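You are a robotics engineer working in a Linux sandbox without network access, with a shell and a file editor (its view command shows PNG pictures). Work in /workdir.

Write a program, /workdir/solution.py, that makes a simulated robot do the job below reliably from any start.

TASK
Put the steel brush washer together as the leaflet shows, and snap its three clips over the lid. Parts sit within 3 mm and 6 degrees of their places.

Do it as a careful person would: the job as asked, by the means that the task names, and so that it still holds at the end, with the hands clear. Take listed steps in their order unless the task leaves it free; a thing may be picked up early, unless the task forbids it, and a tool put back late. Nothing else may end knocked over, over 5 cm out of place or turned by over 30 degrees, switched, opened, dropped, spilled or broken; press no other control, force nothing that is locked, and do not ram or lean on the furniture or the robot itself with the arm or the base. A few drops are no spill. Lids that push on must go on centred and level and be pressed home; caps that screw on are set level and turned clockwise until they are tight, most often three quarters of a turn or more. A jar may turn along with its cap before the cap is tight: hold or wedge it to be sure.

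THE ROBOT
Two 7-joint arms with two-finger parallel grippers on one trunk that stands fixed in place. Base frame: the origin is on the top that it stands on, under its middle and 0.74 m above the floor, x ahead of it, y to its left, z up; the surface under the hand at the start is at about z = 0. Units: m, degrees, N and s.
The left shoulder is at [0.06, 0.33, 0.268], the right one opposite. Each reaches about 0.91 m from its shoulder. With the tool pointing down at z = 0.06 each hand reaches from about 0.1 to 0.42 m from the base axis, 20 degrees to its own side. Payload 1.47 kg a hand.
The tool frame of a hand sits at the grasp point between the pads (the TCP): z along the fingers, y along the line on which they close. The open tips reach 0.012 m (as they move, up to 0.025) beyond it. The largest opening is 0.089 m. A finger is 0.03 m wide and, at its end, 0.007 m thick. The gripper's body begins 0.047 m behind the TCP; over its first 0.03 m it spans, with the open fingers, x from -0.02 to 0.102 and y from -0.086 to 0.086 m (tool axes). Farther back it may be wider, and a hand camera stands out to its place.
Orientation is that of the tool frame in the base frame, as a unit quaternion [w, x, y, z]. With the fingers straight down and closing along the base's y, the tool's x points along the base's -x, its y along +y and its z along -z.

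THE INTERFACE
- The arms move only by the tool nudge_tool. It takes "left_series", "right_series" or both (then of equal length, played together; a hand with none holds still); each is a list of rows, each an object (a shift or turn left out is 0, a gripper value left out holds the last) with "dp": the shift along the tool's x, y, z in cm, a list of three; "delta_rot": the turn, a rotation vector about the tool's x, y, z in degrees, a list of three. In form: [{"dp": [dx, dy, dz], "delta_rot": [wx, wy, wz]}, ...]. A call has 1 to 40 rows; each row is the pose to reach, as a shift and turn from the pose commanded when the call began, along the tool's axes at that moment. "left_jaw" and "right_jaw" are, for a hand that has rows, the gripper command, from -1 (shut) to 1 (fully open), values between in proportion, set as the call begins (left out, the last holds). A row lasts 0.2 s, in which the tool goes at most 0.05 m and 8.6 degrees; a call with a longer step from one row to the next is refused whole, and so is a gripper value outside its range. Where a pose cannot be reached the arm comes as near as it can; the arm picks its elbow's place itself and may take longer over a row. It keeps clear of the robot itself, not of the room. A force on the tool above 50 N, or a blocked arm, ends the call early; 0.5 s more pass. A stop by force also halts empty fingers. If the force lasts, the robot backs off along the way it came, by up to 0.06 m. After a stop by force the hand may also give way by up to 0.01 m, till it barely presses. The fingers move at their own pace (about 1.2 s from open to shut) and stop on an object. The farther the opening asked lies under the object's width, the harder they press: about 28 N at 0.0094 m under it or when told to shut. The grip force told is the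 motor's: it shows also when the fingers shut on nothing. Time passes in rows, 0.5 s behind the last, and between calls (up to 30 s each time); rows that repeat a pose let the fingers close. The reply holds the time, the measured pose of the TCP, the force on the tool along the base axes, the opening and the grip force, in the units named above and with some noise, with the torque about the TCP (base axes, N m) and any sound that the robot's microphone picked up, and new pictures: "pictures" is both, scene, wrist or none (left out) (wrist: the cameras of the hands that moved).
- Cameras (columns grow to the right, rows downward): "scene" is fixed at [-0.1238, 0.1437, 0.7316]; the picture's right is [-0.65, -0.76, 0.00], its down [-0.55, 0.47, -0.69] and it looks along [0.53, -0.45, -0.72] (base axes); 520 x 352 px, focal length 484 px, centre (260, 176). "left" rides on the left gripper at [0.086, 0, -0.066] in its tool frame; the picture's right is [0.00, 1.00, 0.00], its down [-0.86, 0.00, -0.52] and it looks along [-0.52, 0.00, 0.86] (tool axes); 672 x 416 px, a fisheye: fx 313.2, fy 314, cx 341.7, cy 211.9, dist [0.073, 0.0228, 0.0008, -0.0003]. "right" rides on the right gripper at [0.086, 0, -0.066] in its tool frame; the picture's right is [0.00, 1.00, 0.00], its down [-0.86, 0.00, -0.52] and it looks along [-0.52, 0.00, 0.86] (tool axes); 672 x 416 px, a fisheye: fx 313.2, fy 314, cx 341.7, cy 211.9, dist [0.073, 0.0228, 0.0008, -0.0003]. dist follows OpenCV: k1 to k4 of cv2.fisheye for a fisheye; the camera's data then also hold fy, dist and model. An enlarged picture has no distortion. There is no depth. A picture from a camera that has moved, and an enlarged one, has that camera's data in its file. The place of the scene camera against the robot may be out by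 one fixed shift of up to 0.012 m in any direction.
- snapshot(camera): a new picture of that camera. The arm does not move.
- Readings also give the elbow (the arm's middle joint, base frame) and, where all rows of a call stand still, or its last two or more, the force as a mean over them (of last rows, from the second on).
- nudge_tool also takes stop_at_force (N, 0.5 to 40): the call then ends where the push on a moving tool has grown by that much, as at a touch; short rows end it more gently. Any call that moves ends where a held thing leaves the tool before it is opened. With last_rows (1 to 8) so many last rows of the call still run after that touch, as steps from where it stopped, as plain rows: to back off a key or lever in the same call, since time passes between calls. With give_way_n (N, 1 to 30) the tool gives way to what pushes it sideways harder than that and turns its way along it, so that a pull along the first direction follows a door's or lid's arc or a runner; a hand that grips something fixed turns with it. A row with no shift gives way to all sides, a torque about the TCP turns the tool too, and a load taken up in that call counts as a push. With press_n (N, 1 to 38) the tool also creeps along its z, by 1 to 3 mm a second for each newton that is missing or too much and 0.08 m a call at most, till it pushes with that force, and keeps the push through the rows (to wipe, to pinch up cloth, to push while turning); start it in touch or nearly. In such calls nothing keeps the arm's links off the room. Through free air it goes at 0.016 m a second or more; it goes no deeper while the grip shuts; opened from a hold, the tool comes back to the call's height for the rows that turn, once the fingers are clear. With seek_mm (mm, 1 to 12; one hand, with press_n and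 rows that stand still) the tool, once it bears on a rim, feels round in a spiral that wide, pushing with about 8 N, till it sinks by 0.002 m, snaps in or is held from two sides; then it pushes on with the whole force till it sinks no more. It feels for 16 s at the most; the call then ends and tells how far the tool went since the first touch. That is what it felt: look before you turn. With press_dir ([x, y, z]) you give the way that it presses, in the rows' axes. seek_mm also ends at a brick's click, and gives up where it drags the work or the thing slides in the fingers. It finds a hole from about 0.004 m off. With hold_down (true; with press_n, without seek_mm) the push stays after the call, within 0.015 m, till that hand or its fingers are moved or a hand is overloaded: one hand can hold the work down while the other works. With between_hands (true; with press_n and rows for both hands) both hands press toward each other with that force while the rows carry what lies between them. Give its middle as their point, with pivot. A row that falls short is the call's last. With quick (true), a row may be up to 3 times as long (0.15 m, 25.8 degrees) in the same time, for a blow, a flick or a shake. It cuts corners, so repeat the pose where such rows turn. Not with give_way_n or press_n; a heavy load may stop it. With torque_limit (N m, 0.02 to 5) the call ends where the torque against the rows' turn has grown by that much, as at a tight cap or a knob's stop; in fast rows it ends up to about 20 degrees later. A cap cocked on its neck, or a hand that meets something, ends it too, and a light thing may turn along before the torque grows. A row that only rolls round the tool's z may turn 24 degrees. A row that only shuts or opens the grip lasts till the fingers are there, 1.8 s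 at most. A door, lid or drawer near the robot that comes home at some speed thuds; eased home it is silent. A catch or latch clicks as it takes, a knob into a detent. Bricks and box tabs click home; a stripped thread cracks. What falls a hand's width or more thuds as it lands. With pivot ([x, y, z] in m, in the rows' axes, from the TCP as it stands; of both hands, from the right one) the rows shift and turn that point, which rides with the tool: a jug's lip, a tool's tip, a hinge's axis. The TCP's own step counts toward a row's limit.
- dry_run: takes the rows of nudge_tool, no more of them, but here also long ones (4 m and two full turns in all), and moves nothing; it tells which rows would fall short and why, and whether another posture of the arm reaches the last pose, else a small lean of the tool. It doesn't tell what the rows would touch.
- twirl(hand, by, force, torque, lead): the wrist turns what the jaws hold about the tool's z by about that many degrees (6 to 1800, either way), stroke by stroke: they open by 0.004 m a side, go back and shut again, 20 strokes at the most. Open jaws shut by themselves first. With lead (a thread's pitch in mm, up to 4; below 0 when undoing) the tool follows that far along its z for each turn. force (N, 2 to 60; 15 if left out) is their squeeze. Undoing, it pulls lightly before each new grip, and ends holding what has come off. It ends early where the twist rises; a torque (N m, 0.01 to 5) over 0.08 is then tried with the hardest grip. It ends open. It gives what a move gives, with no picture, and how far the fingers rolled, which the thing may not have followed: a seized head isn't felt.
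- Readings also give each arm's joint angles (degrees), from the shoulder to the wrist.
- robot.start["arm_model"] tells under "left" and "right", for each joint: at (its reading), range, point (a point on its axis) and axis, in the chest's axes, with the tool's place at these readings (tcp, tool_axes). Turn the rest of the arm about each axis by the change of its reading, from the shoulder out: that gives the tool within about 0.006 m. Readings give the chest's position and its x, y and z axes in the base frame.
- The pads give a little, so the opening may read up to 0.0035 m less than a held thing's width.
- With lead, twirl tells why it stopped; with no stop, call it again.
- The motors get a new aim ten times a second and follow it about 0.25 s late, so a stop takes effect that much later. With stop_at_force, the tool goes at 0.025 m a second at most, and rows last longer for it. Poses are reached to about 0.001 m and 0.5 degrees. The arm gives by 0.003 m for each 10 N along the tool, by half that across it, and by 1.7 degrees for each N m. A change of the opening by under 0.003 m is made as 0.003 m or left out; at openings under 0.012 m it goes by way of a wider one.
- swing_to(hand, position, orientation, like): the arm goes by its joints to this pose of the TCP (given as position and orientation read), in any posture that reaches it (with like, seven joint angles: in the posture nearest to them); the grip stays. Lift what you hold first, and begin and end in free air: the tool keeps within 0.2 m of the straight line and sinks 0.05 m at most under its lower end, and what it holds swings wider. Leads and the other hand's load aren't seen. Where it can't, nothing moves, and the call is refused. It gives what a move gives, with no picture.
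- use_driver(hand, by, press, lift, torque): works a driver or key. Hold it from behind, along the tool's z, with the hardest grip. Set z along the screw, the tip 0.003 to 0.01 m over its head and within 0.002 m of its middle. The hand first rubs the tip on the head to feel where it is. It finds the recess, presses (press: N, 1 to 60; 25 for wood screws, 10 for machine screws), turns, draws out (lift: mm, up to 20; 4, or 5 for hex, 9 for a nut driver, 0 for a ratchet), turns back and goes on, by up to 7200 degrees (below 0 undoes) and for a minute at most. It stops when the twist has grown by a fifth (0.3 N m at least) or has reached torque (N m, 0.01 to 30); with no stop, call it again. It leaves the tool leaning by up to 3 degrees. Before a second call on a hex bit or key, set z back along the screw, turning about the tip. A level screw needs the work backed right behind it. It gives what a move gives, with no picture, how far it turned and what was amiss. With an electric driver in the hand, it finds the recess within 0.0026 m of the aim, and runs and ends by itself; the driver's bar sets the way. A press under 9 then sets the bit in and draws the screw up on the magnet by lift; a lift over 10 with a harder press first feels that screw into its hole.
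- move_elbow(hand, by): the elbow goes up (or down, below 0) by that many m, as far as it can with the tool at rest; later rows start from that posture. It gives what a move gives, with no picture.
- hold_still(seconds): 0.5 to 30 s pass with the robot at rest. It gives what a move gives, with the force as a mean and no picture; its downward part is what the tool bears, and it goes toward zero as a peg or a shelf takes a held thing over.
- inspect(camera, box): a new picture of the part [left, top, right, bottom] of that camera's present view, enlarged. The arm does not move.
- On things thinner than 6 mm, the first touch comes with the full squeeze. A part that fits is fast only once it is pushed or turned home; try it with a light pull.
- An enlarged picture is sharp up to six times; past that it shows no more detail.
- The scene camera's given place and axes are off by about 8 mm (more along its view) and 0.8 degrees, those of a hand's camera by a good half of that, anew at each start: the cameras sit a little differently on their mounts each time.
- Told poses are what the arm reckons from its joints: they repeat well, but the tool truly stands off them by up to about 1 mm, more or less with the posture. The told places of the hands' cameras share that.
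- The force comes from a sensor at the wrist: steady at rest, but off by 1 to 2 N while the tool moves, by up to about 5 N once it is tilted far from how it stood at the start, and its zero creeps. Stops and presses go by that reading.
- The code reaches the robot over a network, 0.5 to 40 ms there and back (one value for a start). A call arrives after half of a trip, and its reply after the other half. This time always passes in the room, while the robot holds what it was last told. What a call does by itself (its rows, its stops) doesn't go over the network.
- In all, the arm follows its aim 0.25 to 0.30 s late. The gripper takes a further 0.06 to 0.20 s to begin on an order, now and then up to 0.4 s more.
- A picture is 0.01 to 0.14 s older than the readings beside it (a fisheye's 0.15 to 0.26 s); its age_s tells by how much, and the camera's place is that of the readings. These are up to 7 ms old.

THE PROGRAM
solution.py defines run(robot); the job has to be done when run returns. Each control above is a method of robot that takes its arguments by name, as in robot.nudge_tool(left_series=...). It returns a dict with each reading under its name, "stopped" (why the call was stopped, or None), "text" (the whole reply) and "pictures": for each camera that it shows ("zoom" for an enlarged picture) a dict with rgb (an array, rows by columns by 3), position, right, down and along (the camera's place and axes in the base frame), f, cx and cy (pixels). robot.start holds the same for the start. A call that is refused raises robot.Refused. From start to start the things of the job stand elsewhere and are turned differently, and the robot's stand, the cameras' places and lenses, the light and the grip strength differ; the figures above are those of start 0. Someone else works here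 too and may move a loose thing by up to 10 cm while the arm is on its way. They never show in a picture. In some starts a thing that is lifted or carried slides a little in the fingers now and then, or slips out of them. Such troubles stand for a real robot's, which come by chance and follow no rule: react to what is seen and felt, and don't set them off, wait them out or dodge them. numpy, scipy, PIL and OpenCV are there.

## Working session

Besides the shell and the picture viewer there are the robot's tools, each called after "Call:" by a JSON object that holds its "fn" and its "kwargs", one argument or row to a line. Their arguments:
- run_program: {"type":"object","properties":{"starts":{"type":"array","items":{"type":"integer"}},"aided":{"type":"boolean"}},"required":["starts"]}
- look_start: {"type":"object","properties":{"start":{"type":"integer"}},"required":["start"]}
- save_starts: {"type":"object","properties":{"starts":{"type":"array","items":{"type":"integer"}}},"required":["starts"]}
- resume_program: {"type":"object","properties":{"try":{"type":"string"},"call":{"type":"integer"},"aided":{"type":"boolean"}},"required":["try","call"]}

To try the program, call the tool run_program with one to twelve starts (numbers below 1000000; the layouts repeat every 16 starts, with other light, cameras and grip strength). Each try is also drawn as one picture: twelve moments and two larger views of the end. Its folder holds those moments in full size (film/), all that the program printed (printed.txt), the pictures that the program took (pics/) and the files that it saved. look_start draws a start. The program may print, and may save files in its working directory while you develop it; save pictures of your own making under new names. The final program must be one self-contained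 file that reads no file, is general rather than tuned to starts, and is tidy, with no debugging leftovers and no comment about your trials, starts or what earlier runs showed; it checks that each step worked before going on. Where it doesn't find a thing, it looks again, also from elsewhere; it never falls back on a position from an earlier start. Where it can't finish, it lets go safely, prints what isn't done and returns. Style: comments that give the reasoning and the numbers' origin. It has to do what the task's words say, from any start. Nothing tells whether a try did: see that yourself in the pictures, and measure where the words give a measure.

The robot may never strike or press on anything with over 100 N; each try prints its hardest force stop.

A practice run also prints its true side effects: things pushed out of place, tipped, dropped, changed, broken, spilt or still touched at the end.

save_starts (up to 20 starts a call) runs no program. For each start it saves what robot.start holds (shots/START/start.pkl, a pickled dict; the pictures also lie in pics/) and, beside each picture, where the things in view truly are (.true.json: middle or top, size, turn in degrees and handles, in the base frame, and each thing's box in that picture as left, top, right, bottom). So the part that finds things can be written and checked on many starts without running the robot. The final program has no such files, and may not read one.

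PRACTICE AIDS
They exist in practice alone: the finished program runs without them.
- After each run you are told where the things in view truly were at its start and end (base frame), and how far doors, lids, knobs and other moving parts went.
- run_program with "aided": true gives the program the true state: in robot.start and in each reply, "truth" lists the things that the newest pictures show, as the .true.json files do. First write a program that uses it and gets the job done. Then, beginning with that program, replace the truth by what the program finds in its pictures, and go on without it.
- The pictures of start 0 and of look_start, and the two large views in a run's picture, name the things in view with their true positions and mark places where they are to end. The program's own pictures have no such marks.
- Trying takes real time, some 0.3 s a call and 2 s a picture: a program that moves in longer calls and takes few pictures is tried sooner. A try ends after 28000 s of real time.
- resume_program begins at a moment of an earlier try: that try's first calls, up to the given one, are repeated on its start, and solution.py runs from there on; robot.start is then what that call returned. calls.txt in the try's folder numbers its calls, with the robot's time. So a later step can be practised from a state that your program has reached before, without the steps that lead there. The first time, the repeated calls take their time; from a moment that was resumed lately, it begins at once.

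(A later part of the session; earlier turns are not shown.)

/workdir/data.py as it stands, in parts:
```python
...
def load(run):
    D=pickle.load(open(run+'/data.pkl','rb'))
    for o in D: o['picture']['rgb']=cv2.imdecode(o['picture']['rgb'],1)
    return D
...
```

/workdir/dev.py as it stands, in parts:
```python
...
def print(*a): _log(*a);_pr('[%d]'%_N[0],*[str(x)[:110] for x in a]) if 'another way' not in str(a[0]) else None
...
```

Call:
{"fn": "run_program", "kwargs": {
  "starts": [100,99,109,102,105,112],
  "aided": false
}}

```text
start 100: the program ran to its end; ended at 798 s after 470 calls; force stops 0; side effects: none; picture: runs/037_start100/film.png
truly, at the start (base frame, m): steel brush washer middle [0.283, -0.121, 0.033], turned -99.0 degrees; sieve basket middle [0.155, -0.173, 0.025], turned 18.0 degrees; blue scrubber middle [0.441, -0.158, 0.023], turned -110.0 degrees; orange sealing ring middle [0.295, -0.255, 0.018], turned -90.0 degrees; brush washer lid middle [0.419, -0.436, 0.015], turned 71.0 degrees; third toggle clip middle [0.32, -0.078, 0.033], turned to 115.0 degrees (shut 0.0, open 115.0); second toggle clip middle [0.306, -0.173, 0.033], turned to 115.0 degrees (shut 0.0, open 115.0); draining tray middle [0.335, -0.295, 0.007], turned -90.0 degrees; violet watercolour pan middle [0.307, 0.127, 0.012], turned -96.0 degrees; brush washer leaflet middle [0.602, -0.265, 0.133], turned -91.0 degrees; first toggle clip middle [0.231, -0.113, 0.033], turned to 115.0 degrees (shut 0.0, open 115.0); three well mixing dish middle [0.377, 0.197, 0.014], turned -90.0 degrees; black watercolour pan middle [0.307, 0.176, 0.012], turned -87.0 degrees; scarlet watercolour pan middle [0.243, 0.127, 0.012], turned -85.0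 degrees; large pan tray middle [0.315, 0.197, 0.005], turned -90.0 degrees; maroon watercolour pan middle [0.307, 0.221, 0.012], turned -92.0 degrees
truly, at the end (base frame, m): steel brush washer middle [0.278, -0.124, 0.033], turned -103.0 degrees; sieve basket middle [0.28, -0.125, 0.031], turned 31.0 degrees; blue scrubber middle [0.28, -0.126, 0.033], turned -124.0 degrees; orange sealing ring middle [0.28, -0.125, 0.064], turned -88.0 degrees; brush washer lid middle [0.28, -0.126, 0.075], turned 126.0 degrees; colour chart middle [0.634, 0.46, 0.133], turned -90.0 degrees; brush washer leaflet middle [0.602, -0.265, 0.133], turned -91.0 degrees
truly, parts that move: third toggle clip turns from 0 (shut) to 115 (open) degrees: 115 at the start, -0 to 115 on the way, 0 at the end; second toggle clip turns from 0 (shut) to 115 (open) degrees: 115 at the start, -0 to 115 on the way, 0 at the end; first toggle clip turns from 0 (shut) to 115 (open) degrees: 115 at the start, -0 to 115 on the way, 0 at the end
Looking elsewhere: the pot is not where it was
Done: the washer is together and its three clips are shut.

start 99: the program ran to its end; ended at 1028 s after 607 calls; force stops 0; side effects: none; picture: runs/037_start99/film.png
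truly, at the start (base frame, m): steel brush washer middle [0.256, -0.275, 0.033], turned -85.0 degrees; sieve basket middle [0.373, -0.156, 0.025], turned -29.0 degrees; blue scrubber middle [0.191, -0.185, 0.023], turned 136.0 degrees; orange sealing ring middle [0.262, -0.45, 0.018], turned -112.0 degrees; brush washer lid middle [0.165, -0.574, 0.016], turned -30.0 degrees; three well mixing dish middle [0.327, 0.047, 0.014], turned -90.0 degrees; third toggle clip middle [0.283, -0.225, 0.033], turned to 115.0 degrees (shut 0.0, open 115.0); brush washer leaflet middle [0.564, -0.353, 0.133], turned -90.0 degrees; draining tray middle [0.284, -0.502, 0.007], turned -112.0 degrees; violet watercolour pan middle [0.257, -0.023, 0.012], turned -96.0 degrees; second toggle clip middle [0.291, -0.32, 0.033], turned to 115.0 degrees (shut 0.0, open 115.0); black watercolour pan middle [0.257, 0.025, 0.012], turned -87.0 degrees; large pan tray middle [0.265, 0.047, 0.005], turned -90.0 degrees; maroon watercolour pan middle [0.257, 0.071, 0.012], turned -92.0 degrees; scarlet watercolour pan middle [0.193, -0.024, 0.012], turned -85.0 degrees; forest watercolour pan middle [0.257, 0.115, 0.012], turned -97.0 degrees
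truly, at the end (base frame, m): steel brush washer middle [0.256, -0.272, 0.033], turned -85.0 degrees; sieve basket middle [0.259, -0.272, 0.031], turned -42.0 degrees; blue scrubber middle [0.259, -0.272, 0.033], turned 139.0 degrees; orange sealing ring middle [0.26, -0.272, 0.064], turned -63.0 degrees; brush washer lid middle [0.26, -0.271, 0.075], turned 52.0 degrees; colour chart middle [0.584, 0.31, 0.133], turned -90.0 degrees; brush washer leaflet middle [0.566, -0.352, 0.133], turned -90.0 degrees
truly, parts that move: third toggle clip turns from 0 (shut) to 115 (open) degrees: 115 at the start, -0 to 115 on the way, 0 at the end; second toggle clip turns from 0 (shut) to 115 (open) degrees: 115 at the start, -0 to 115 on the way, 0 at the end; first toggle clip turns from 0 (shut) to 115 (open) degrees: 115 at the start, 0 to 115 on the way, 0 at the end
Setback: the lid has slipped from the fingers
Setback: the lid has slipped from the fingers
Done: the washer is together and its three clips are shut.

start 109: the program ran to its end; ended at 888 s after 523 calls; force stops 0; side effects: none; picture: runs/037_start109/film.png
truly, at the start (base frame, m): steel brush washer middle [0.399, -0.128, 0.033], turned -36.0 degrees; sieve basket middle [0.277, -0.031, 0.025], turned 176.0 degrees; blue scrubber middle [0.446, -0.282, 0.023], turned 1.0 degrees; orange sealing ring middle [0.295, -0.255, 0.018], turned -90.0 degrees; brush washer lid middle [0.151, -0.24, 0.015], turned 96.0 degrees; third toggle clip middle [0.378, -0.075, 0.033], turned to 115.0 degrees (shut 0.0, open 115.0); second toggle clip middle [0.456, -0.13, 0.033], turned to 115.0 degrees (shut 0.0, open 115.0); draining tray middle [0.335, -0.295, 0.007], turned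 -90.0 degrees; first toggle clip middle [0.369, -0.17, 0.033], turned to 115.0 degrees (shut 0.0, open 115.0); brush washer leaflet middle [0.595, -0.239, 0.133], turned -86.0 degrees; violet watercolour pan middle [0.307, 0.127, 0.012], turned -96.0 degrees; three well mixing dish middle [0.377, 0.197, 0.014], turned -90.0 degrees; black watercolour pan middle [0.307, 0.175, 0.012], turned -87.0 degrees; scarlet watercolour pan middle [0.243, 0.126, 0.012], turned -85.0 degrees; large pan tray middle [0.315, 0.197, 0.005], turned -90.0 degrees; maroon watercolour pan middle [0.307, 0.221, 0.012], turned -92.0 degrees
truly, at the end (base frame, m): steel brush washer middle [0.398, -0.131, 0.033], turned -38.0 degrees; sieve basket middle [0.401, -0.129, 0.031], turned 175.0 degrees; blue scrubber middle [0.4, -0.129, 0.033], turned 22.0 degrees; orange sealing ring middle [0.4, -0.129, 0.064], turned -77.0 degrees; brush washer lid middle [0.4, -0.129, 0.075], turned 121.0 degrees; colour chart middle [0.634, 0.46, 0.133], turned -90.0 degrees; brush washer leaflet middle [0.595, -0.239, 0.133], turned -86.0 degrees
truly, parts that move: third toggle clip turns from 0 (shut) to 115 (open) degrees: 115 at the start, -0 to 115 on the way, 0 at the end; second toggle clip turns from 0 (shut) to 115 (open) degrees: 115 at the start, -0 to 115 on the way, 0 at the end; first toggle clip turns from 0 (shut) to 115 (open) degrees: 115 at the start, -0 to 115 on the way, 0 at the end
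Setback: the basket is not where it was
Done: the washer is together and its three clips are shut.

start 102: the program ran to its end; ended at 834 s after 476 calls; force stops 0; side effects: none; picture: runs/037_start102/film.png
truly, at the start (base frame, m): steel brush washer middle [0.287, -0.014, 0.033], turned -132.0 degrees; sieve basket middle [0.373, -0.371, 0.025], turned 130.0 degrees; blue scrubber middle [0.394, -0.276, 0.023], turned -162.0 degrees; orange sealing ring middle [0.206, -0.151, 0.018], turned -109.0 degrees; brush washer lid middle [0.214, -0.406, 0.015], turned 18.0 degrees; third toggle clip middle [0.342, 0.001, 0.033], turned to 115.0 degrees (shut 0.0, open 115.0); brush washer leaflet middle [0.614, -0.201, 0.133], turned -86.0 degrees; draining tray middle [0.231, -0.202, 0.007], turned -109.0 degrees; second toggle clip middle [0.278, -0.07, 0.033], turned to 115.0 degrees (shut 0.0, open 115.0); first toggle clip middle [0.248, 0.02, 0.033], turned to 115.0 degrees (shut 0.0, open 115.0); violet watercolour pan middle [0.307, 0.127, 0.012], turned -96.0 degrees; three well mixing dish middle [0.377, 0.197, 0.014], turned -90.0 degrees; black watercolour pan middle [0.307, 0.175, 0.012], turned -87.0 degrees; large pan tray middle [0.315, 0.197, 0.005], turned -90.0 degrees; scarlet watercolour pan middle [0.243, 0.126, 0.012], turned -85.0 degrees; maroon watercolour pan middle [0.307, 0.221, 0.012], turned -92.0 degrees
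truly, at the end (base frame, m): steel brush washer middle [0.287, -0.008, 0.033], turned -133.0 degrees; sieve basket middle [0.289, -0.01, 0.031], turned -165.0 degrees; blue scrubber middle [0.289, -0.009, 0.033], turned -116.0 degrees; orange sealing ring middle [0.289, -0.011, 0.064], turned -93.0 degrees; brush washer lid middle [0.288, -0.011, 0.075], turned 95.0 degrees; colour chart middle [0.634, 0.46, 0.133], turned -90.0 degrees
truly, parts that move: third toggle clip turns from 0 (shut) to 115 (open) degrees: 115 at the start, -0 to 115 on the way, 0 at the end; second toggle clip turns from 0 (shut) to 115 (open) degrees: 115 at the start, -0 to 115 on the way, 0 at the end; first toggle clip turns from 0 (shut) to 115 (open) degrees: 115 at the start, -0 to 115 on the way, 0 at the end
Trying another way: the left arm has no clear way
Trying another way: the right arm has no clear way
Done: the washer is together and its three clips are shut.

start 105: the program ran to its end; ended at 885 s after 518 calls; force stops 0; side effects: none; picture: runs/037_start105/film.png
truly, at the start (base frame, m): steel brush washer middle [0.345, -0.106, 0.033], turned -30.0 degrees; sieve basket middle [0.221, -0.051, 0.025], turned 7.0 degrees; blue scrubber middle [0.251, -0.25, 0.029], turned 98.0 degrees; orange sealing ring middle [0.179, -0.26, 0.018], turned -77.0 degrees; brush washer lid middle [0.418, -0.308, 0.015], turned -23.0 degrees; second toggle clip middle [0.402, -0.103, 0.033], turned to 115.0 degrees (shut 0.0, open 115.0); brush washer leaflet middle [0.59, -0.185, 0.133], turned -94.0 degrees; third toggle clip middle [0.319, -0.056, 0.033], turned to 115.0 degrees (shut 0.0, open 115.0); first toggle clip middle [0.319, -0.151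, 0.033], turned to 115.0 degrees (shut 0.0, open 115.0); violet watercolour pan middle [0.307, 0.127, 0.012], turned -96.0 degrees; draining tray middle [0.227, -0.29, 0.007], turned -77.0 degrees; three well mixing dish middle [0.377, 0.197, 0.014], turned -90.0 degrees; scarlet watercolour pan middle [0.243, 0.127, 0.012], turned -85.0 degrees; black watercolour pan middle [0.307, 0.176, 0.012], turned -87.0 degrees; large pan tray middle [0.315, 0.197, 0.005], turned -90.0 degrees; sky watercolour pan middle [0.243, 0.173, 0.012], turned -96.0 degrees
truly, at the end (base frame, m): steel brush washer middle [0.342, -0.107, 0.033], turned -30.0 degrees; sieve basket middle [0.344, -0.105, 0.031], turned 17.0 degrees; blue scrubber middle [0.344, -0.105, 0.033], turned 128.0 degrees; orange sealing ring middle [0.343, -0.105, 0.064], turned -55.0 degrees; brush washer lid middle [0.343, -0.105, 0.075], turned 11.0 degrees; colour chart middle [0.634, 0.46, 0.133], turned -90.0 degrees
truly, parts that move: second toggle clip turns from 0 (shut) to 115 (open) degrees: 115 at the start, -0 to 115 on the way, 0 at the end; third toggle clip turns from 0 (shut) to 115 (open) degrees: 115 at the start, 0 to 115 on the way, 0 at the end; first toggle clip turns from 0 (shut) to 115 (open) degrees: 115 at the start, 0 to 115 on the way, 0 at the end
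Setback: the scrubber does not go in
Done: the washer is together and its three clips are shut.

start 112: the program ran to its end; ended at 936 s after 555 calls; force stops 0; side effects: none; picture: runs/037_start112/film.png
truly, at the start (base frame, m): steel brush washer middle [0.353, -0.122, 0.033], turned 157.0 degrees; sieve basket middle [0.366, -0.306, 0.025], turned -175.0 degrees; blue scrubber middle [0.228, -0.121, 0.023], turned -69.0 degrees; orange sealing ring middle [0.208, -0.263, 0.018], turned -85.0 degrees; brush washer lid middle [0.175, -0.454, 0.015], turned 150.0 degrees; first toggle clip middle [0.374, -0.074, 0.033], turned to 115.0 degrees (shut 0.0, open 115.0); third toggle clip middle [0.385, -0.169, 0.033], turned to 115.0 degrees (shut 0.0, open 115.0); second toggle clip middle [0.298, -0.132, 0.033], turned to 115.0 degrees (shut 0.0, open 115.0); brush washer leaflet middle [0.553, -0.275, 0.133], turned -85.0 degrees; draining tray middle [0.252, -0.299, 0.007], turned -85.0 degrees; three well mixing dish middle [0.327, 0.147, 0.014], turned -90.0 degrees; violet watercolour pan middle [0.257, 0.077, 0.012], turned -96.0 degrees; black watercolour pan middle [0.257, 0.125, 0.012], turned -87.0 degrees; large pan tray middle [0.265, 0.147, 0.005], turned -90.0 degrees; maroon watercolour pan middle [0.257, 0.171, 0.012], turned -92.0 degrees; scarlet watercolour pan middle [0.193, 0.076, 0.012], turned -85.0 degrees
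truly, at the end (base frame, m): steel brush washer middle [0.358, -0.125, 0.033], turned 158.0 degrees; sieve basket middle [0.357, -0.128, 0.031], turned -143.0 degrees; blue scrubber middle [0.356, -0.129, 0.033], turned -55.0 degrees; orange sealing ring middle [0.356, -0.127, 0.064], turned -66.0 degrees; brush washer lid middle [0.355, -0.127, 0.075], turned -135.0 degrees; colour chart middle [0.584, 0.41, 0.133], turned -90.0 degrees; brush washer leaflet middle [0.562, -0.338, 0.133], turned -91.0 degrees
truly, parts that move: first toggle clip turns from 0 (shut) to 115 (open) degrees: 115 at the start, -0 to 115 on the way, 0 at the end; third toggle clip turns from 0 (shut) to 115 (open) degrees: 115 at the start, -0 to 115 on the way, 0 at the end; second toggle clip turns from 0 (shut) to 115 (open) degrees: 115 at the start, -0 to 115 on the way, 0 at the end
Setback: the lid has slipped from the fingers
Done: the washer is together and its three clips are shut.
```

View /workdir/runs/037_start112/film.png

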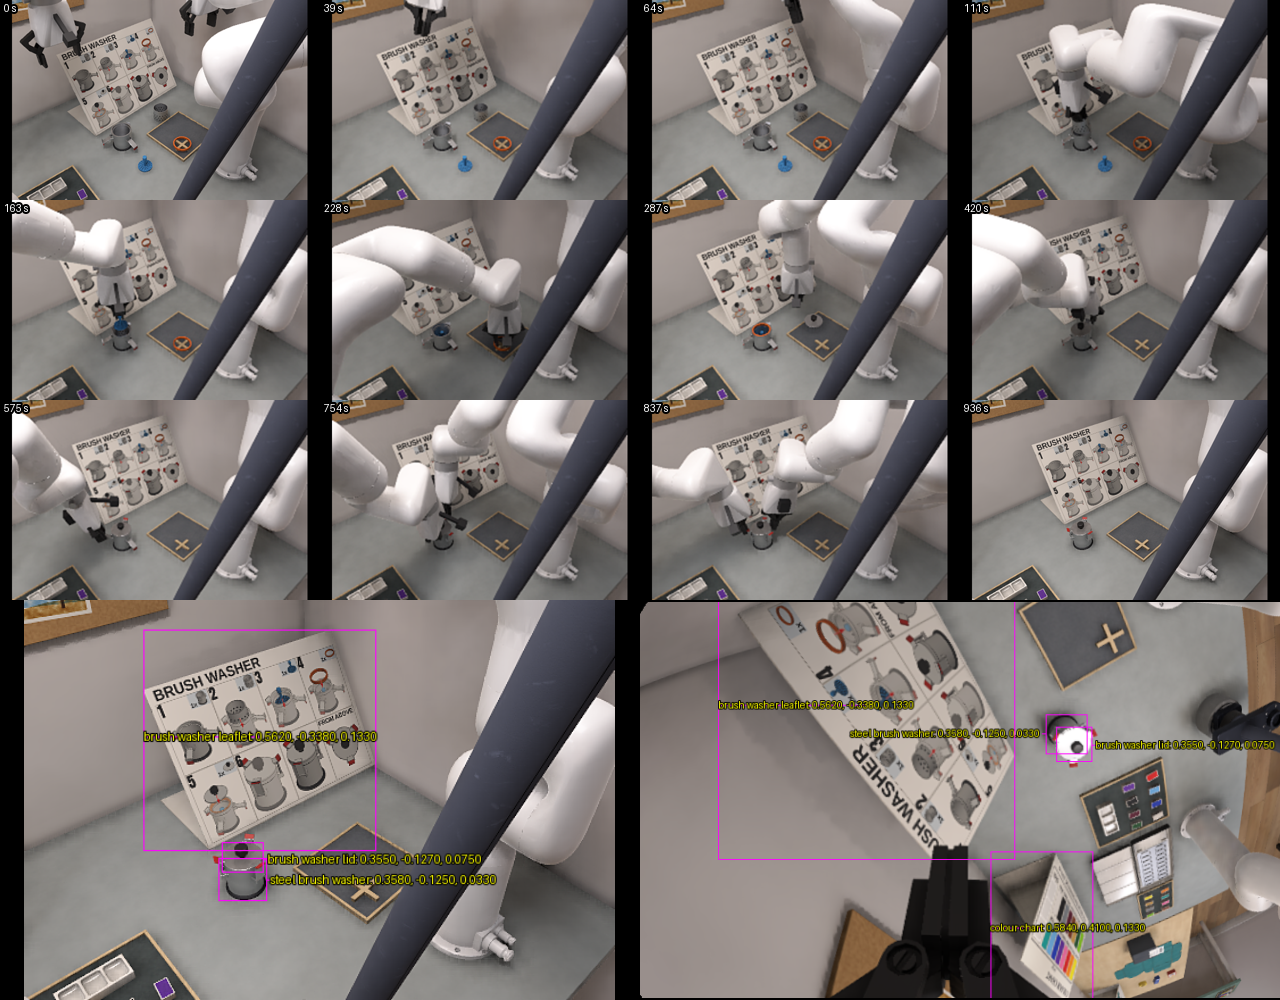

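```bash
cd /workdir; cp solution.py bak/solution_037_clean.py; cp -r src bak/src_037; ls runs/037_start112 runs/037_start112/film; cat runs/037_start112/printed.txt; head -30 runs/037_start112/calls.txt
```

```text
runs/037_start112:
calls.txt
film
film.png
pics
printed.txt
solution.py

runs/037_start112/film:
00_0s.png
01_39s.png
02_64s.png
03_111s.png
04_163s.png
05_228s.png
06_287s.png
07_420s.png
08_575s.png
09_754s.png
10_837s.png
11_936s.png
Setback: the lid has slipped from the fingers
Done: the washer is together and its three clips are shut.
1 3.4 s nudge_tool
2 6.7 s nudge_tool
3 8.1 s swing_to
4 10.1 s swing_to
5 11.3 s swing_to
6 12.5 s nudge_tool
7 12.5 s snapshot
8 14.1 s swing_to
9 15.3 s nudge_tool
10 15.3 s snapshot
11 19.2 s swing_to
12 20.4 s swing_to
13 21.5 s nudge_tool
14 21.6 s inspect
15 24.9 s nudge_tool
16 25.0 s dry_run
17 26.1 s nudge_tool
18 26.1 s inspect
19 29.6 s nudge_tool
20 29.7 s inspect
21 33.2 s nudge_tool
22 33.2 s inspect
23 37.2 s swing_to
24 38.6 s swing_to
25 39.9 s swing_to
26 41.4 s swing_to
27 42.9 s swing_to
28 44.4 s swing_to
29 46.3 s nudge_tool
30 46.3 s dry_run
```

```bash
cd /workdir && python - <<'E'
from PIL import Image
import glob
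fs=sorted(glob.glob('runs/037_start112/film/*.png'))
ims=[Image.open(f).convert('RGB') for f in fs]
print(ims[0].size)
w,h=ims[0].size
sel=[0,2,3,4,5,6]
out=Image.new('RGB',(w*3,h*2))
for k,i in enumerate(sel): out.paste(ims[i],((k%3)*w,(k//3)*h))
out.save('tmp_112.png')
E
ls runs/037_start112/pics | grep png | tr '\n' ' '; sed -n 30,200p runs/037_start112/calls.txt | tr '\n' ';'
```

```text
(640, 400)
000_left.png 000_right.png 000_scene.png 009_right.png 012_right.png 017_zoom.png 022_zoom.png 024_zoom.png 027_zoom.png 039_zoom.png 042_zoom.png 044_zoom.png 054_right.png 058_right.png 065_zoom.png 068_zoom.png 077_zoom.png 080_zoom.png 082_zoom.png 096_zoom.png 106_zoom.png 108_zoom.png 117_zoom.png 120_zoom.png 130_zoom.png 140_zoom.png 155_zoom.png 161_zoom.png 163_zoom.png 172_zoom.png 174_zoom.png 185_zoom.png 199_zoom.png 201_zoom.png 209_zoom.png 217_zoom.png 226_right.png 229_right.png 239_zoom.png 241_zoom.png 243_zoom.png 249_zoom.png 251_zoom.png 259_zoom.png 262_zoom.png 264_zoom.png 266_zoom.png 277_zoom.png 283_zoom.png 296_zoom.png 299_zoom.png 312_zoom.png 315_zoom.png 328_zoom.png 331_zoom.png 341_zoom.png 346_zoom.png 359_zoom.png 362_zoom.png 375_zoom.png 378_zoom.png 391_zoom.png 396_zoom.png 409_zoom.png 412_zoom.png 425_zoom.png 428_zoom.png 440_zoom.png 444_zoom.png 456_zoom.png 472_zoom.png 473_zoom.png 502_zoom.png 521_zoom.png 522_zoom.png 553_zoom.png 568_zoom.png 569_zoom.png 606_zoom.png 30 46.3 s dry_run;31 47.5 s nudge_tool;32 47.5 s inspect;33 51.0 s nudge_tool;34 51.0 s inspect;35 54.5 s nudge_tool;36 54.6 s inspect;37 57.7 s swing_to;38 59.3 s swing_to;39 60.9 s swing_to;40 62.4 s swing_to;41 63.6 s swing_to;42 65.0 s swing_to;43 66.1 s nudge_tool;44 66.1 s snapshot;45 68.4 s swing_to;46 70.3 s nudge_tool;47 70.3 s snapshot;48 84.9 s swing_to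;49 86.2 s swing_to;50 87.3 s nudge_tool;51 87.3 s dry_run;52 88.7 s nudge_tool;53 88.7 s inspect;54 90.6 s nudge_tool;55 90.6 s inspect;56 92.0 s nudge_tool;57 93.1 s nudge_tool;58 94.3 s nudge_tool;59 95.4 s nudge_tool;60 97.8 s nudge_tool;61 99.7 s nudge_tool;62 101.8 s nudge_tool;63 101.9 s inspect;64 104.5 s nudge_tool;65 104.5 s inspect;66 106.3 s nudge_tool;67 106.3 s inspect;68 108.0 s nudge_tool;69 109.5 s nudge_tool;70 110.7 s nudge_tool;71 111.8 s nudge_tool;72 115.2 s nudge_tool;73 118.3 s nudge_tool;74 120.0 s nudge_tool;75 121.9 s nudge_tool;76 123.7 s nudge_tool;77 125.4 s nudge_tool;78 125.5 s inspect;79 138.3 s swing_to;80 139.9 s swing_to;81 142.1 s swing_to;82 144.2 s swing_to;83 146.1 s nudge_tool;84 146.2 s dry_run;85 147.9 s nudge_tool;86 147.9 s inspect;87 149.8 s nudge_tool;88 149.8 s inspect;89 151.1 s nudge_tool;90 152.2 s nudge_tool;91 153.4 s nudge_tool;92 154.5 s nudge_tool;93 156.5 s nudge_tool;94 158.6 s nudge_tool;95 160.8 s nudge_tool;96 160.8 s inspect;97 163.4 s nudge_tool;98 163.4 s inspect;99 165.1 s nudge_tool;100 166.7 s nudge_tool;101 167.8 s nudge_tool;102 169.0 s nudge_tool;103 170.1 s nudge_tool;104 171.3 s nudge_tool;105 174.2 s nudge_tool;106 175.9 s nudge_tool;107 176.0 s inspect;108 177.6 s nudge_tool;109 179.1 s nudge_tool;110 180.3 s nudge_tool;111 181.4 s nudge_tool;112 182.6 s nudge_tool;113 183.7 s nudge_tool;114 187.0 s nudge_tool;115 188.5 s nudge_tool;116 188.5 s inspect;117 190.1 s nudge_tool;118 191.7 s nudge_tool;119 192.8 s nudge_tool;120 193.9 s nudge_tool;121 195.1 s nudge_tool;122 196.2 s nudge_tool;123 199.6 s nudge_tool;124 202.5 s nudge_tool;125 204.2 s nudge_tool;126 205.6 s nudge_tool;127 207.3 s nudge_tool;128 209.1 s nudge_tool;129 209.1 s inspect;130 214.8 s swing_to;131 216.0 s nudge_tool;132 216.0 s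 dry_run;133 217.3 s nudge_tool;134 217.4 s inspect;135 219.5 s nudge_tool;136 219.5 s inspect;137 220.8 s nudge_tool;138 222.0 s nudge_tool;139 223.1 s nudge_tool;140 224.3 s nudge_tool;141 226.0 s nudge_tool;142 227.8 s nudge_tool;143 229.7 s nudge_tool;144 229.7 s inspect;145 232.6 s nudge_tool;146 232.6 s inspect;147 234.0 s nudge_tool;148 235.5 s nudge_tool;149 236.7 s nudge_tool;150 237.8 s nudge_tool;151 238.9 s nudge_tool;152 241.6 s nudge_tool;153 243.6 s nudge_tool;154 245.3 s nudge_tool;155 247.0 s nudge_tool;156 247.1 s inspect;157 257.2 s swing_to;158 258.8 s swing_to;159 261.3 s swing_to;160 262.6 s swing_to;161 263.9 s swing_to;162 265.1 s swing_to;163 266.6 s swing_to;164 267.9 s swing_to;165 269.0 s nudge_tool;166 269.0 s dry_run;167 271.2 s nudge_tool;168 271.2 s inspect;169 273.0 s nudge_tool;170 273.1 s inspect;171 274.4 s nudge_tool;172 275.5 s nudge_tool;173 276.7 s nudge_tool;174 277.8 s nudge_tool;175 280.1 s nudge_tool;176 282.3 s nudge_tool;177 284.4 s nudge_tool;178 284.4 s inspect;179 287.3 s nudge_tool;180 289.5 s nudge_tool;181 290.8 s nudge_tool;182 292.9 s swing_to;183 294.1 s swing_to;184 295.3 s nudge_tool;185 295.3 s inspect;186 298.1 s swing_to;187 299.6 s swing_to;188 300.9 s swing_to;189 303.0 s swing_to;190 304.5 s swing_to;191 305.9 s swing_to;192 307.1 s nudge_tool;193 307.1 s snapshot;194 308.6 s swing_to;195 309.7 s nudge_tool;196 309.8 s snapshot;197 314.8 s swing_to;198 316.2 s swing_to;199 319.0 s swing_to;200 320.3 s swing_to;
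```

View /workdir/tmp_112.png

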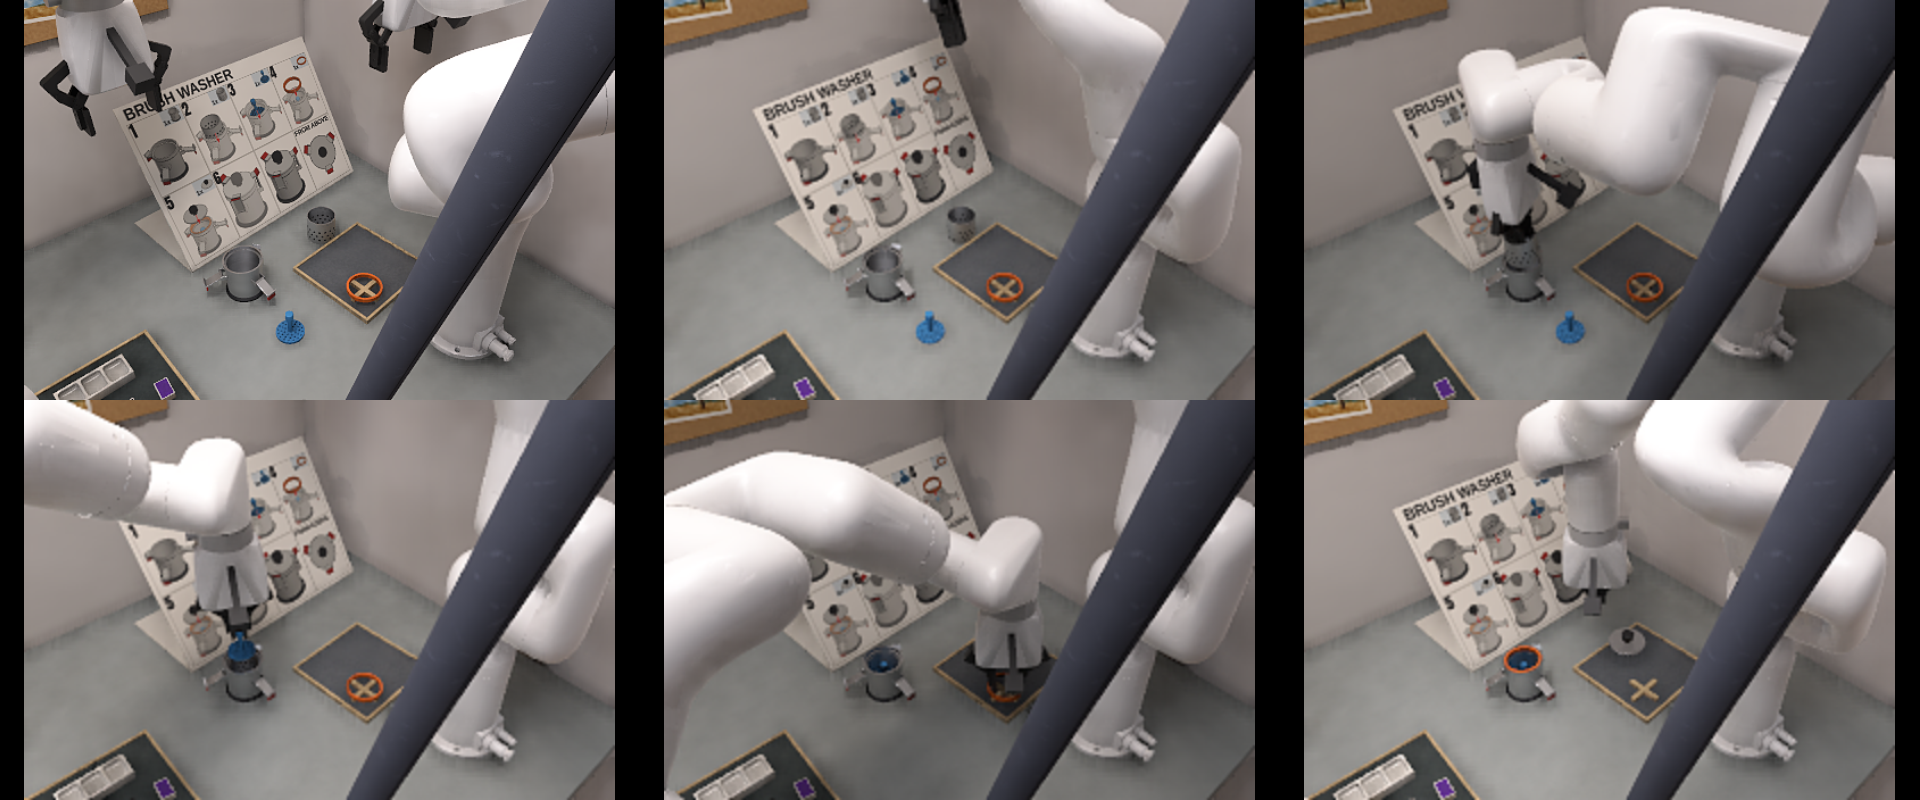

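```bash
cd /workdir && python - <<'E'
from PIL import Image
import glob
fs=sorted(glob.glob('runs/037_start112/film/*.png'))
ims=[Image.open(f).convert('RGB') for f in fs]
w,h=ims[0].size
sel=[6,7,8,9,10,11]
out=Image.new('RGB',(w*3,h*2))
for k,i in enumerate(sel): out.paste(ims[i],((k%3)*w,(k//3)*h))
out.save('tmp_112b.png')
E
sed -n 200,330p runs/037_start112/calls.txt | tr '\n' ';'
```

```text
200 320.3 s swing_to;201 322.5 s swing_to;202 324.4 s nudge_tool;203 324.4 s dry_run;204 325.6 s nudge_tool;205 325.6 s inspect;206 329.0 s nudge_tool;207 329.0 s inspect;208 332.4 s nudge_tool;209 332.4 s inspect;210 356.1 s swing_to;211 357.2 s nudge_tool;212 357.3 s dry_run;213 359.0 s nudge_tool;214 359.0 s inspect;215 360.9 s nudge_tool;216 360.9 s inspect;217 362.3 s nudge_tool;218 363.4 s nudge_tool;219 364.6 s nudge_tool;220 365.7 s nudge_tool;221 368.1 s nudge_tool;222 370.2 s nudge_tool;223 372.3 s nudge_tool;224 372.4 s inspect;225 375.2 s nudge_tool;226 375.3 s inspect;227 376.6 s nudge_tool;228 376.6 s inspect;229 378.0 s nudge_tool;230 378.0 s inspect;231 379.3 s nudge_tool;232 380.9 s nudge_tool;233 382.0 s nudge_tool;234 383.1 s nudge_tool;235 384.3 s nudge_tool;236 385.4 s nudge_tool;237 387.6 s nudge_tool;238 389.1 s nudge_tool;239 390.9 s nudge_tool;240 392.4 s nudge_tool;241 392.4 s inspect;242 397.1 s swing_to;243 398.5 s swing_to;244 399.6 s nudge_tool;245 399.6 s dry_run;246 399.7 s inspect;247 403.3 s nudge_tool;248 405.4 s nudge_tool;249 408.1 s nudge_tool;250 409.3 s nudge_tool;251 410.4 s nudge_tool;252 411.6 s nudge_tool;253 412.7 s nudge_tool;254 414.7 s nudge_tool;255 417.8 s nudge_tool;256 419.6 s nudge_tool;257 421.9 s nudge_tool;258 421.9 s inspect;259 427.4 s nudge_tool;260 427.4 s dry_run;261 427.4 s inspect;262 430.9 s nudge_tool;263 433.0 s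 nudge_tool;264 435.8 s nudge_tool;265 436.9 s nudge_tool;266 438.1 s nudge_tool;267 439.2 s nudge_tool;268 440.3 s nudge_tool;269 442.1 s nudge_tool;270 445.2 s nudge_tool;271 447.0 s nudge_tool;272 449.3 s nudge_tool;273 449.3 s inspect;274 455.3 s nudge_tool;275 455.3 s dry_run;276 455.3 s inspect;277 458.9 s nudge_tool;278 460.9 s nudge_tool;279 463.6 s nudge_tool;280 464.8 s nudge_tool;281 465.9 s nudge_tool;282 467.0 s nudge_tool;283 468.2 s nudge_tool;284 469.9 s nudge_tool;285 473.1 s nudge_tool;286 474.8 s nudge_tool;287 477.1 s nudge_tool;288 477.2 s inspect;289 483.1 s nudge_tool;290 483.1 s dry_run;291 483.2 s inspect;292 486.5 s nudge_tool;293 488.4 s nudge_tool;294 491.2 s nudge_tool;295 492.3 s nudge_tool;296 494.3 s nudge_tool;297 497.4 s nudge_tool;298 499.1 s nudge_tool;299 501.3 s nudge_tool;300 501.3 s inspect;301 507.9 s swing_to;302 509.3 s swing_to;303 510.4 s nudge_tool;304 510.4 s dry_run;305 510.5 s inspect;306 514.0 s nudge_tool;307 515.8 s nudge_tool;308 518.5 s nudge_tool;309 519.6 s nudge_tool;310 520.8 s nudge_tool;311 521.9 s nudge_tool;312 523.1 s nudge_tool;313 524.8 s nudge_tool;314 527.9 s nudge_tool;315 529.7 s nudge_tool;316 531.8 s nudge_tool;317 531.9 s inspect;318 538.4 s nudge_tool;319 538.4 s dry_run;320 538.4 s inspect;321 542.0 s nudge_tool;322 543.8 s nudge_tool;323 546.7 s nudge_tool;324 547.9 s nudge_tool;325 549.0 s nudge_tool;326 550.1 s nudge_tool;327 551.3 s nudge_tool;328 553.2 s nudge_tool;329 556.4 s nudge_tool;330 558.1 s nudge_tool;
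```

View /workdir/tmp_112b.png

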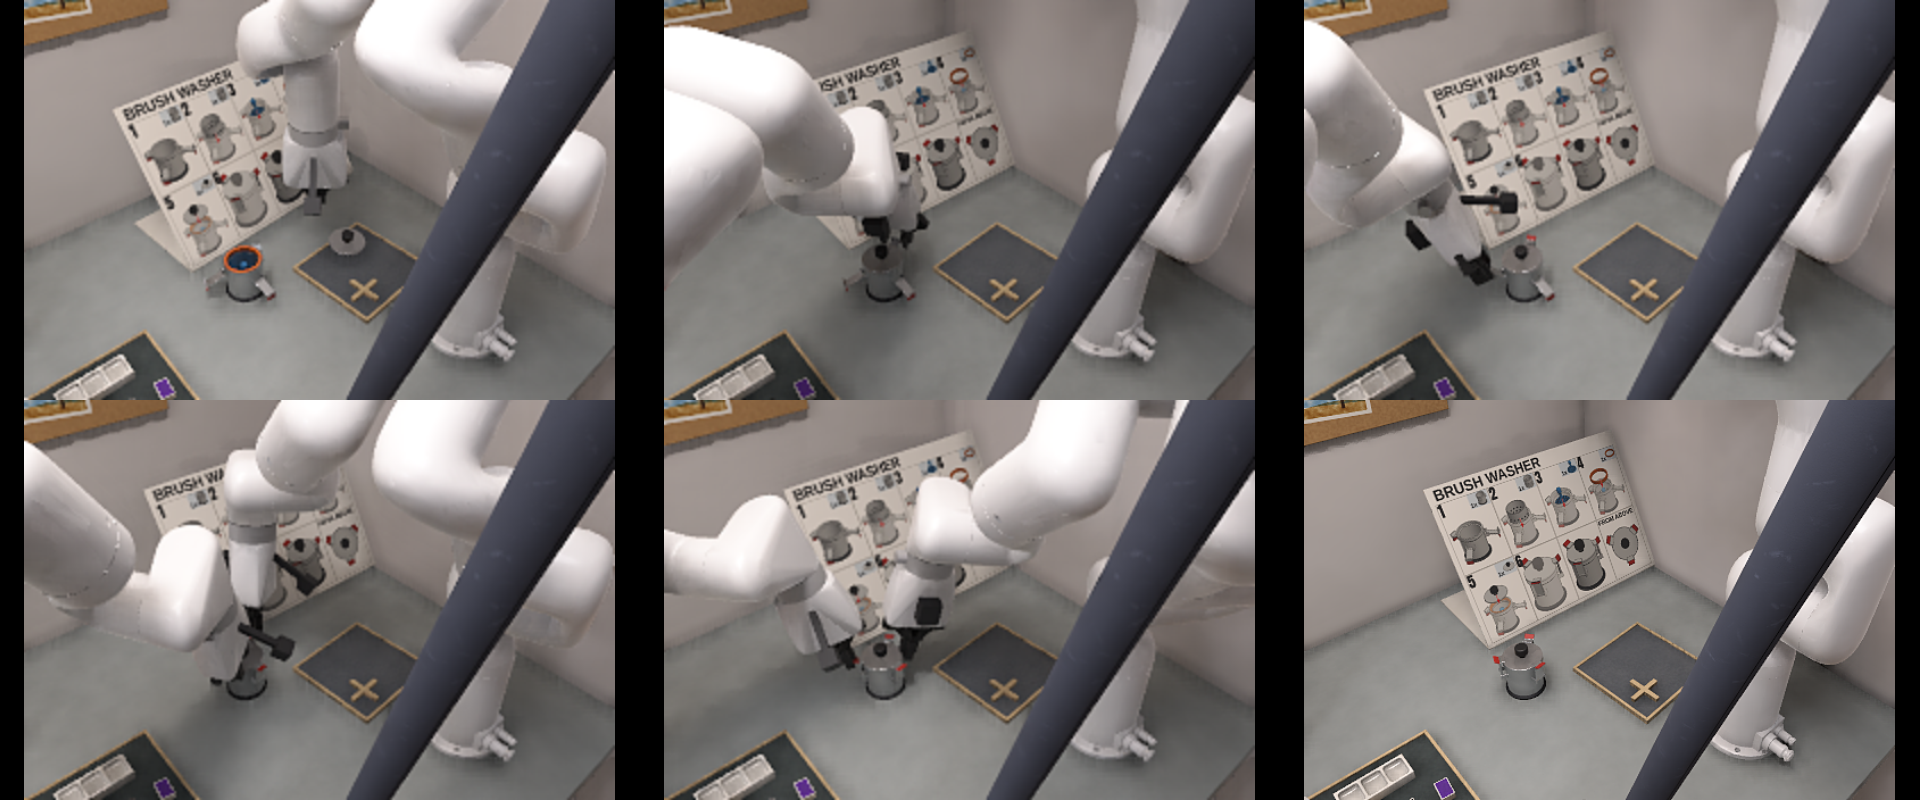

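```bash
cd /workdir && python - <<'E'
from PIL import Image, ImageDraw
import json
names='012_right 054_right 058_right 217_zoom 226_right 229_right 239_zoom 241_zoom 243_zoom 249_zoom 259_zoom 262_zoom 277_zoom 283_zoom 296_zoom 299_zoom'.split()
out=Image.new('RGB',(480*4,300*4))
for k,n in enumerate(names):
    im=Image.open(f'runs/037_start112/pics/{n}.png').convert('RGB'); im.thumbnail((480,300))
    ImageDraw.Draw(im).text((4,4),n,fill=(255,255,0))
    out.paste(im,((k%4)*480,(k//4)*300))
    j=json.load(open(f'runs/037_start112/pics/{n}.json'))
    print(n,{k:v for k,v in j.items() if k in('position','along','camera')})
out.save('tmp_112c.png')
E
ls runs/037_start112/pics | grep -v png | head -8; cat dev.py | head -80; cat build.sh
```

```text
012_right {'position': [0.2892, -0.1509, 0.3907], 'along': [0.1962, -0.0002, -0.9805]}
054_right {'position': [0.2898, -0.3903, 0.3911], 'along': [0.1904, -0.0049, -0.9817]}
058_right {'position': [0.2899, -0.1492, 0.39], 'along': [0.1903, -0.0044, -0.9817]}
217_zoom {'position': [0.3117, -0.1121, 0.2161], 'along': [0.4899, -0.1815, -0.8527]}
226_right {'position': [0.2892, -0.3901, 0.3913], 'along': [0.1984, 0.003, -0.9801]}
229_right {'position': [0.2903, -0.1509, 0.3903], 'along': [0.1912, -0.0015, -0.9815]}
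239_zoom {'position': [0.2668, -0.3566, 0.2261], 'along': [0.4018, 0.3239, -0.8565]}
241_zoom {'position': [0.3509, -0.3703, 0.2669], 'along': [-0.1825, 0.4859, -0.8548]}
243_zoom {'position': [0.3392, -0.3491, 0.2066], 'along': [-0.5116, 0.0058, -0.8593]}
249_zoom {'position': [0.3521, -0.321, 0.2173], 'along': [-0.5118, 0.0033, -0.859]}
259_zoom {'position': [0.3864, -0.3198, 0.1989], 'along': [-0.4385, -0.0056, -0.8987]}
262_zoom {'position': [0.4375, -0.1097, 0.1903], 'along': [-0.5103, -0.0967, -0.8546]}
277_zoom {'position': [0.3902, -0.1171, 0.2187], 'along': [-0.4911, -0.1041, -0.8649]}
283_zoom {'position': [0.3775, -0.16, 0.2167], 'along': [-0.3053, 0.4157, -0.8568]}
296_zoom {'position': [0.3762, -0.1594, 0.2168], 'along': [-0.3048, 0.412, -0.8588]}
299_zoom {'position': [0.3776, -0.1591, 0.2161], 'along': [-0.3101, 0.4164, -0.8547]}
000_left.json
000_right.json
000_scene.json
009_right.json
012_right.json
017_zoom.json
022_zoom.json
024_zoom.json


# ---- development harness (not part of the solution)
import pickle as _pk, time as _tm, traceback as _tb
np.set_printoptions(precision=2, suppress=True, linewidth=200)
_T={};_V=[];_N=[0];_run=run;_JOB=[None]
_NM={'pot':'steel brush washer','basket':'sieve basket','scrubber':'blue scrubber','ring':'orange sealing ring','lid':'brush washer lid'}
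def _foot(n):
    t=_T.get(_NM[n])
    if t is None: return None
    if n=='pot':
        a=np.radians(t['yaw']-90);return np.r_[np.array(t['centre'][:2])-.0043*np.array([np.cos(a),np.sin(a)]),t['foot_top_z'][0]]
    return np.r_[t['centre'][:2],t['foot_top_z'][0]]
_F=open('log.txt','w');_pr=print
def _log(*a): _pr('[%d]'%_N[0],*a,file=_F,flush=True)
def print(*a): _log(*a);_pr('[%d]'%_N[0],*[str(x)[:110] for x in a]) if 'another way' not in str(a[0]) else None
class _R:
    def __init__(s,r): s.r=r
    def __getattr__(s,k):
        f=getattr(s.r,k)
        if k in('start','Refused'): return f
        def g(**kw):
            _N[0]+=1
            try: o=f(**kw)
            except s.r.Refused as e:
                x=''
                if k=='swing_to':
                    A=_JOB[0].arms;sd=kw['hand'];d=cdist(ball_centres(sd,np.array([kw['like']]))[0],A[OTHER[sd]].balls())-BALL_RADIUS[:,None]-BALL_RADIUS;i=np.unravel_index(d.argmin(),d.shape)
                    x='%s from %s to %s other %s gap %.0f (%d-%d)'%(sd,A[sd].q.round(),np.round(kw['like']),A[OTHER[sd]].q.round(),d.min()*1e3,BALL_LINK[i[0]],BALL_LINK[i[1]])
                _log('REFUSED',k,str(e)[:60],x);raise
            for x in o.get('truth',[]): _T[x['name']]=x
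            if o.get('stopped'): _log('  stop:',o['stopped'][:150],*[(sd[0],np.array(o[sd+'_position'])*1e3,np.array(o[sd+'_contact_force'])) for sd in SIDES if sd+'_series' in kw or kw.get('hand')==sd])
            for l in o['text'].split('\n'):
                if 'heard' in l: _log('  ',l)
            if k=='dry_run' and 'every row is in reach' not in o['text']: _log('  dry:',o['text'][:300].replace('\n',' '))
            if 'left_series' in kw and 'right_series' in kw: _log('  both',*[np.array(o[sd+k2])*m for sd in SIDES for k2,m in(('_position',1e3),('_contact_force',1))]) if _VERB else None
            return o
        return g
_VERB=False
_view=Arm.view
def _v(s,*a):
    v=_view(s,*a);v.n=_N[0]
    _V.append(dict(n=_N[0],picture=dict(v.picture,rgb=cv2.imencode('.png',v.rgb)[1]),tool=v.tool,opening=v.opening,side=s.side,mount=s.mount,truth=dict(_T),fits=[]));v.rec=_V[-1]
    return v
Arm.view=_v
_fit=fit
def fit(shape,pose,views,spread,others=()):
    p,sh=_fit(shape,pose,views,spread,others);f=_foot(shape.name)
    views[0].rec['fits'].append((shape.name,shape.bands,shape.rims,p,sh))
    import sys
    who=sys._getframe(1).f_code.co_name
    if who not in('fit_mount','<listcomp>'): _log('  fit',who,shape.name,views[0].rec['side'][0],'%.2f'%sh,(p[0]*1e3).round(1),'tilt %.1f'%tilt(p[1]),'' if f is None else 'err %s tt %s'%(((p[0]-f if shape.name=='pot' else p[0]+p[1]@shape.middle-_T[_NM[shape.name]]['centre'])*1e3).round(1),_T[_NM[shape.name]].get('tilt')))
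    return p,sh
_rc=read_clips
def read_clips(view,w,pot,known):
    ax,(h,a)=_rc(view,w,pot,known);tr=[]
    for x in h:
        c=[t for k,t in _T.items() if 'clip' in k and abs((bearing(np.array(t['pivot'])-pot)-x+180)%360-180)<30]
        tr.append(c[0]['now'] if c else None)
    view.rec['clips']=(pot,h,a,known[1].copy(),tr)
    _log('  clips h %.1f'%h[0],a,'exp',known[1],'true',tr,'lid off',((ax-pot)*1e3).round(1));return ax,(h,a)
_rec=recognise
def recognise(shape,views,near,highest):
    p,c=_rec(shape,views,near,highest);_log('  recognised contrast %.0f low %.0f'%(c*1e3,lowest(shape,p)*1e3));return p,c
_cal=fit_mount
def fit_mount(v,p):
    m,q,l=_cal(v,p);f=_foot('pot');_log('  calib',m[:3]*1e3,np.degrees(m[3:]),'left %.2f'%(l*1e3),'' if f is None else (q-f)*1e3);return m,q,l
def _wrap(n):
    f=getattr(Job,n)
    def g(s,*a,**k):
        _JOB[0]=s
        if n=='next_step' or n=='locate': _pk.dump(dict(chart=s.chart,known=s.first_chart,vac=s.vacated,place=s.place,inside=len(s.inside),clips=s.clips,room=(s.room.wall,s.room.card),mounts={k:x.mount for k,x in s.arms.items()}),open('state_%d.pkl'%_N[0],'wb'))
        if n=='next_step': return f(s)
        if n=='begin': p=a[0];_log(' plan',p.side,'cost %.2f gap %.0f'%(p.cost,p.gap*1e3),np.round(p.route.choice,0),p.joints[0].round().astype(int))
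        else: _log(n,*[(x*1e3).round() if isinstance(x,np.ndarray) else getattr(getattr(x,'shape',x),'name',x) for x in a if not isinstance(x,(Arm,list))])
        return f(s,*a,**k)
    setattr(Job,n,g)
for _n in('next_step','begin','put_in','seat','lift_clip','snap_clip','locate','let_go','calibrate','follow_pot','set_upright','examine'):
    if hasattr(Job,_n): _wrap(_n)
_sw=Arm.swing
#!/bin/bash
# build.sh            -> clean solution
# build.sh dev [run call] -> with harness, optionally resuming with the state saved at that call
cd /workdir; cat src/[a-z]_*.py > solution.py
if [ "$1" = dev ]; then
python - "$2" "$3" <<'P'
import sys
d=open('dev.py').read()
if sys.argv[1]: d=d.replace('#STATE','_STATE=%r;_N[0]=%s'%(open(f'runs/{sys.argv[1]}/state_{sys.argv[2]}.pkl','rb').read(),sys.argv[2]))
open('solution.py','a').write(d)
P
fi
[ -n "$EXP" ] && cat $EXP >> solution.py
python -c "import ast;ast.parse(open('solution.py').read())"; python -m pyflakes solution.py 2>/dev/null | head; wc -l solution.py
```

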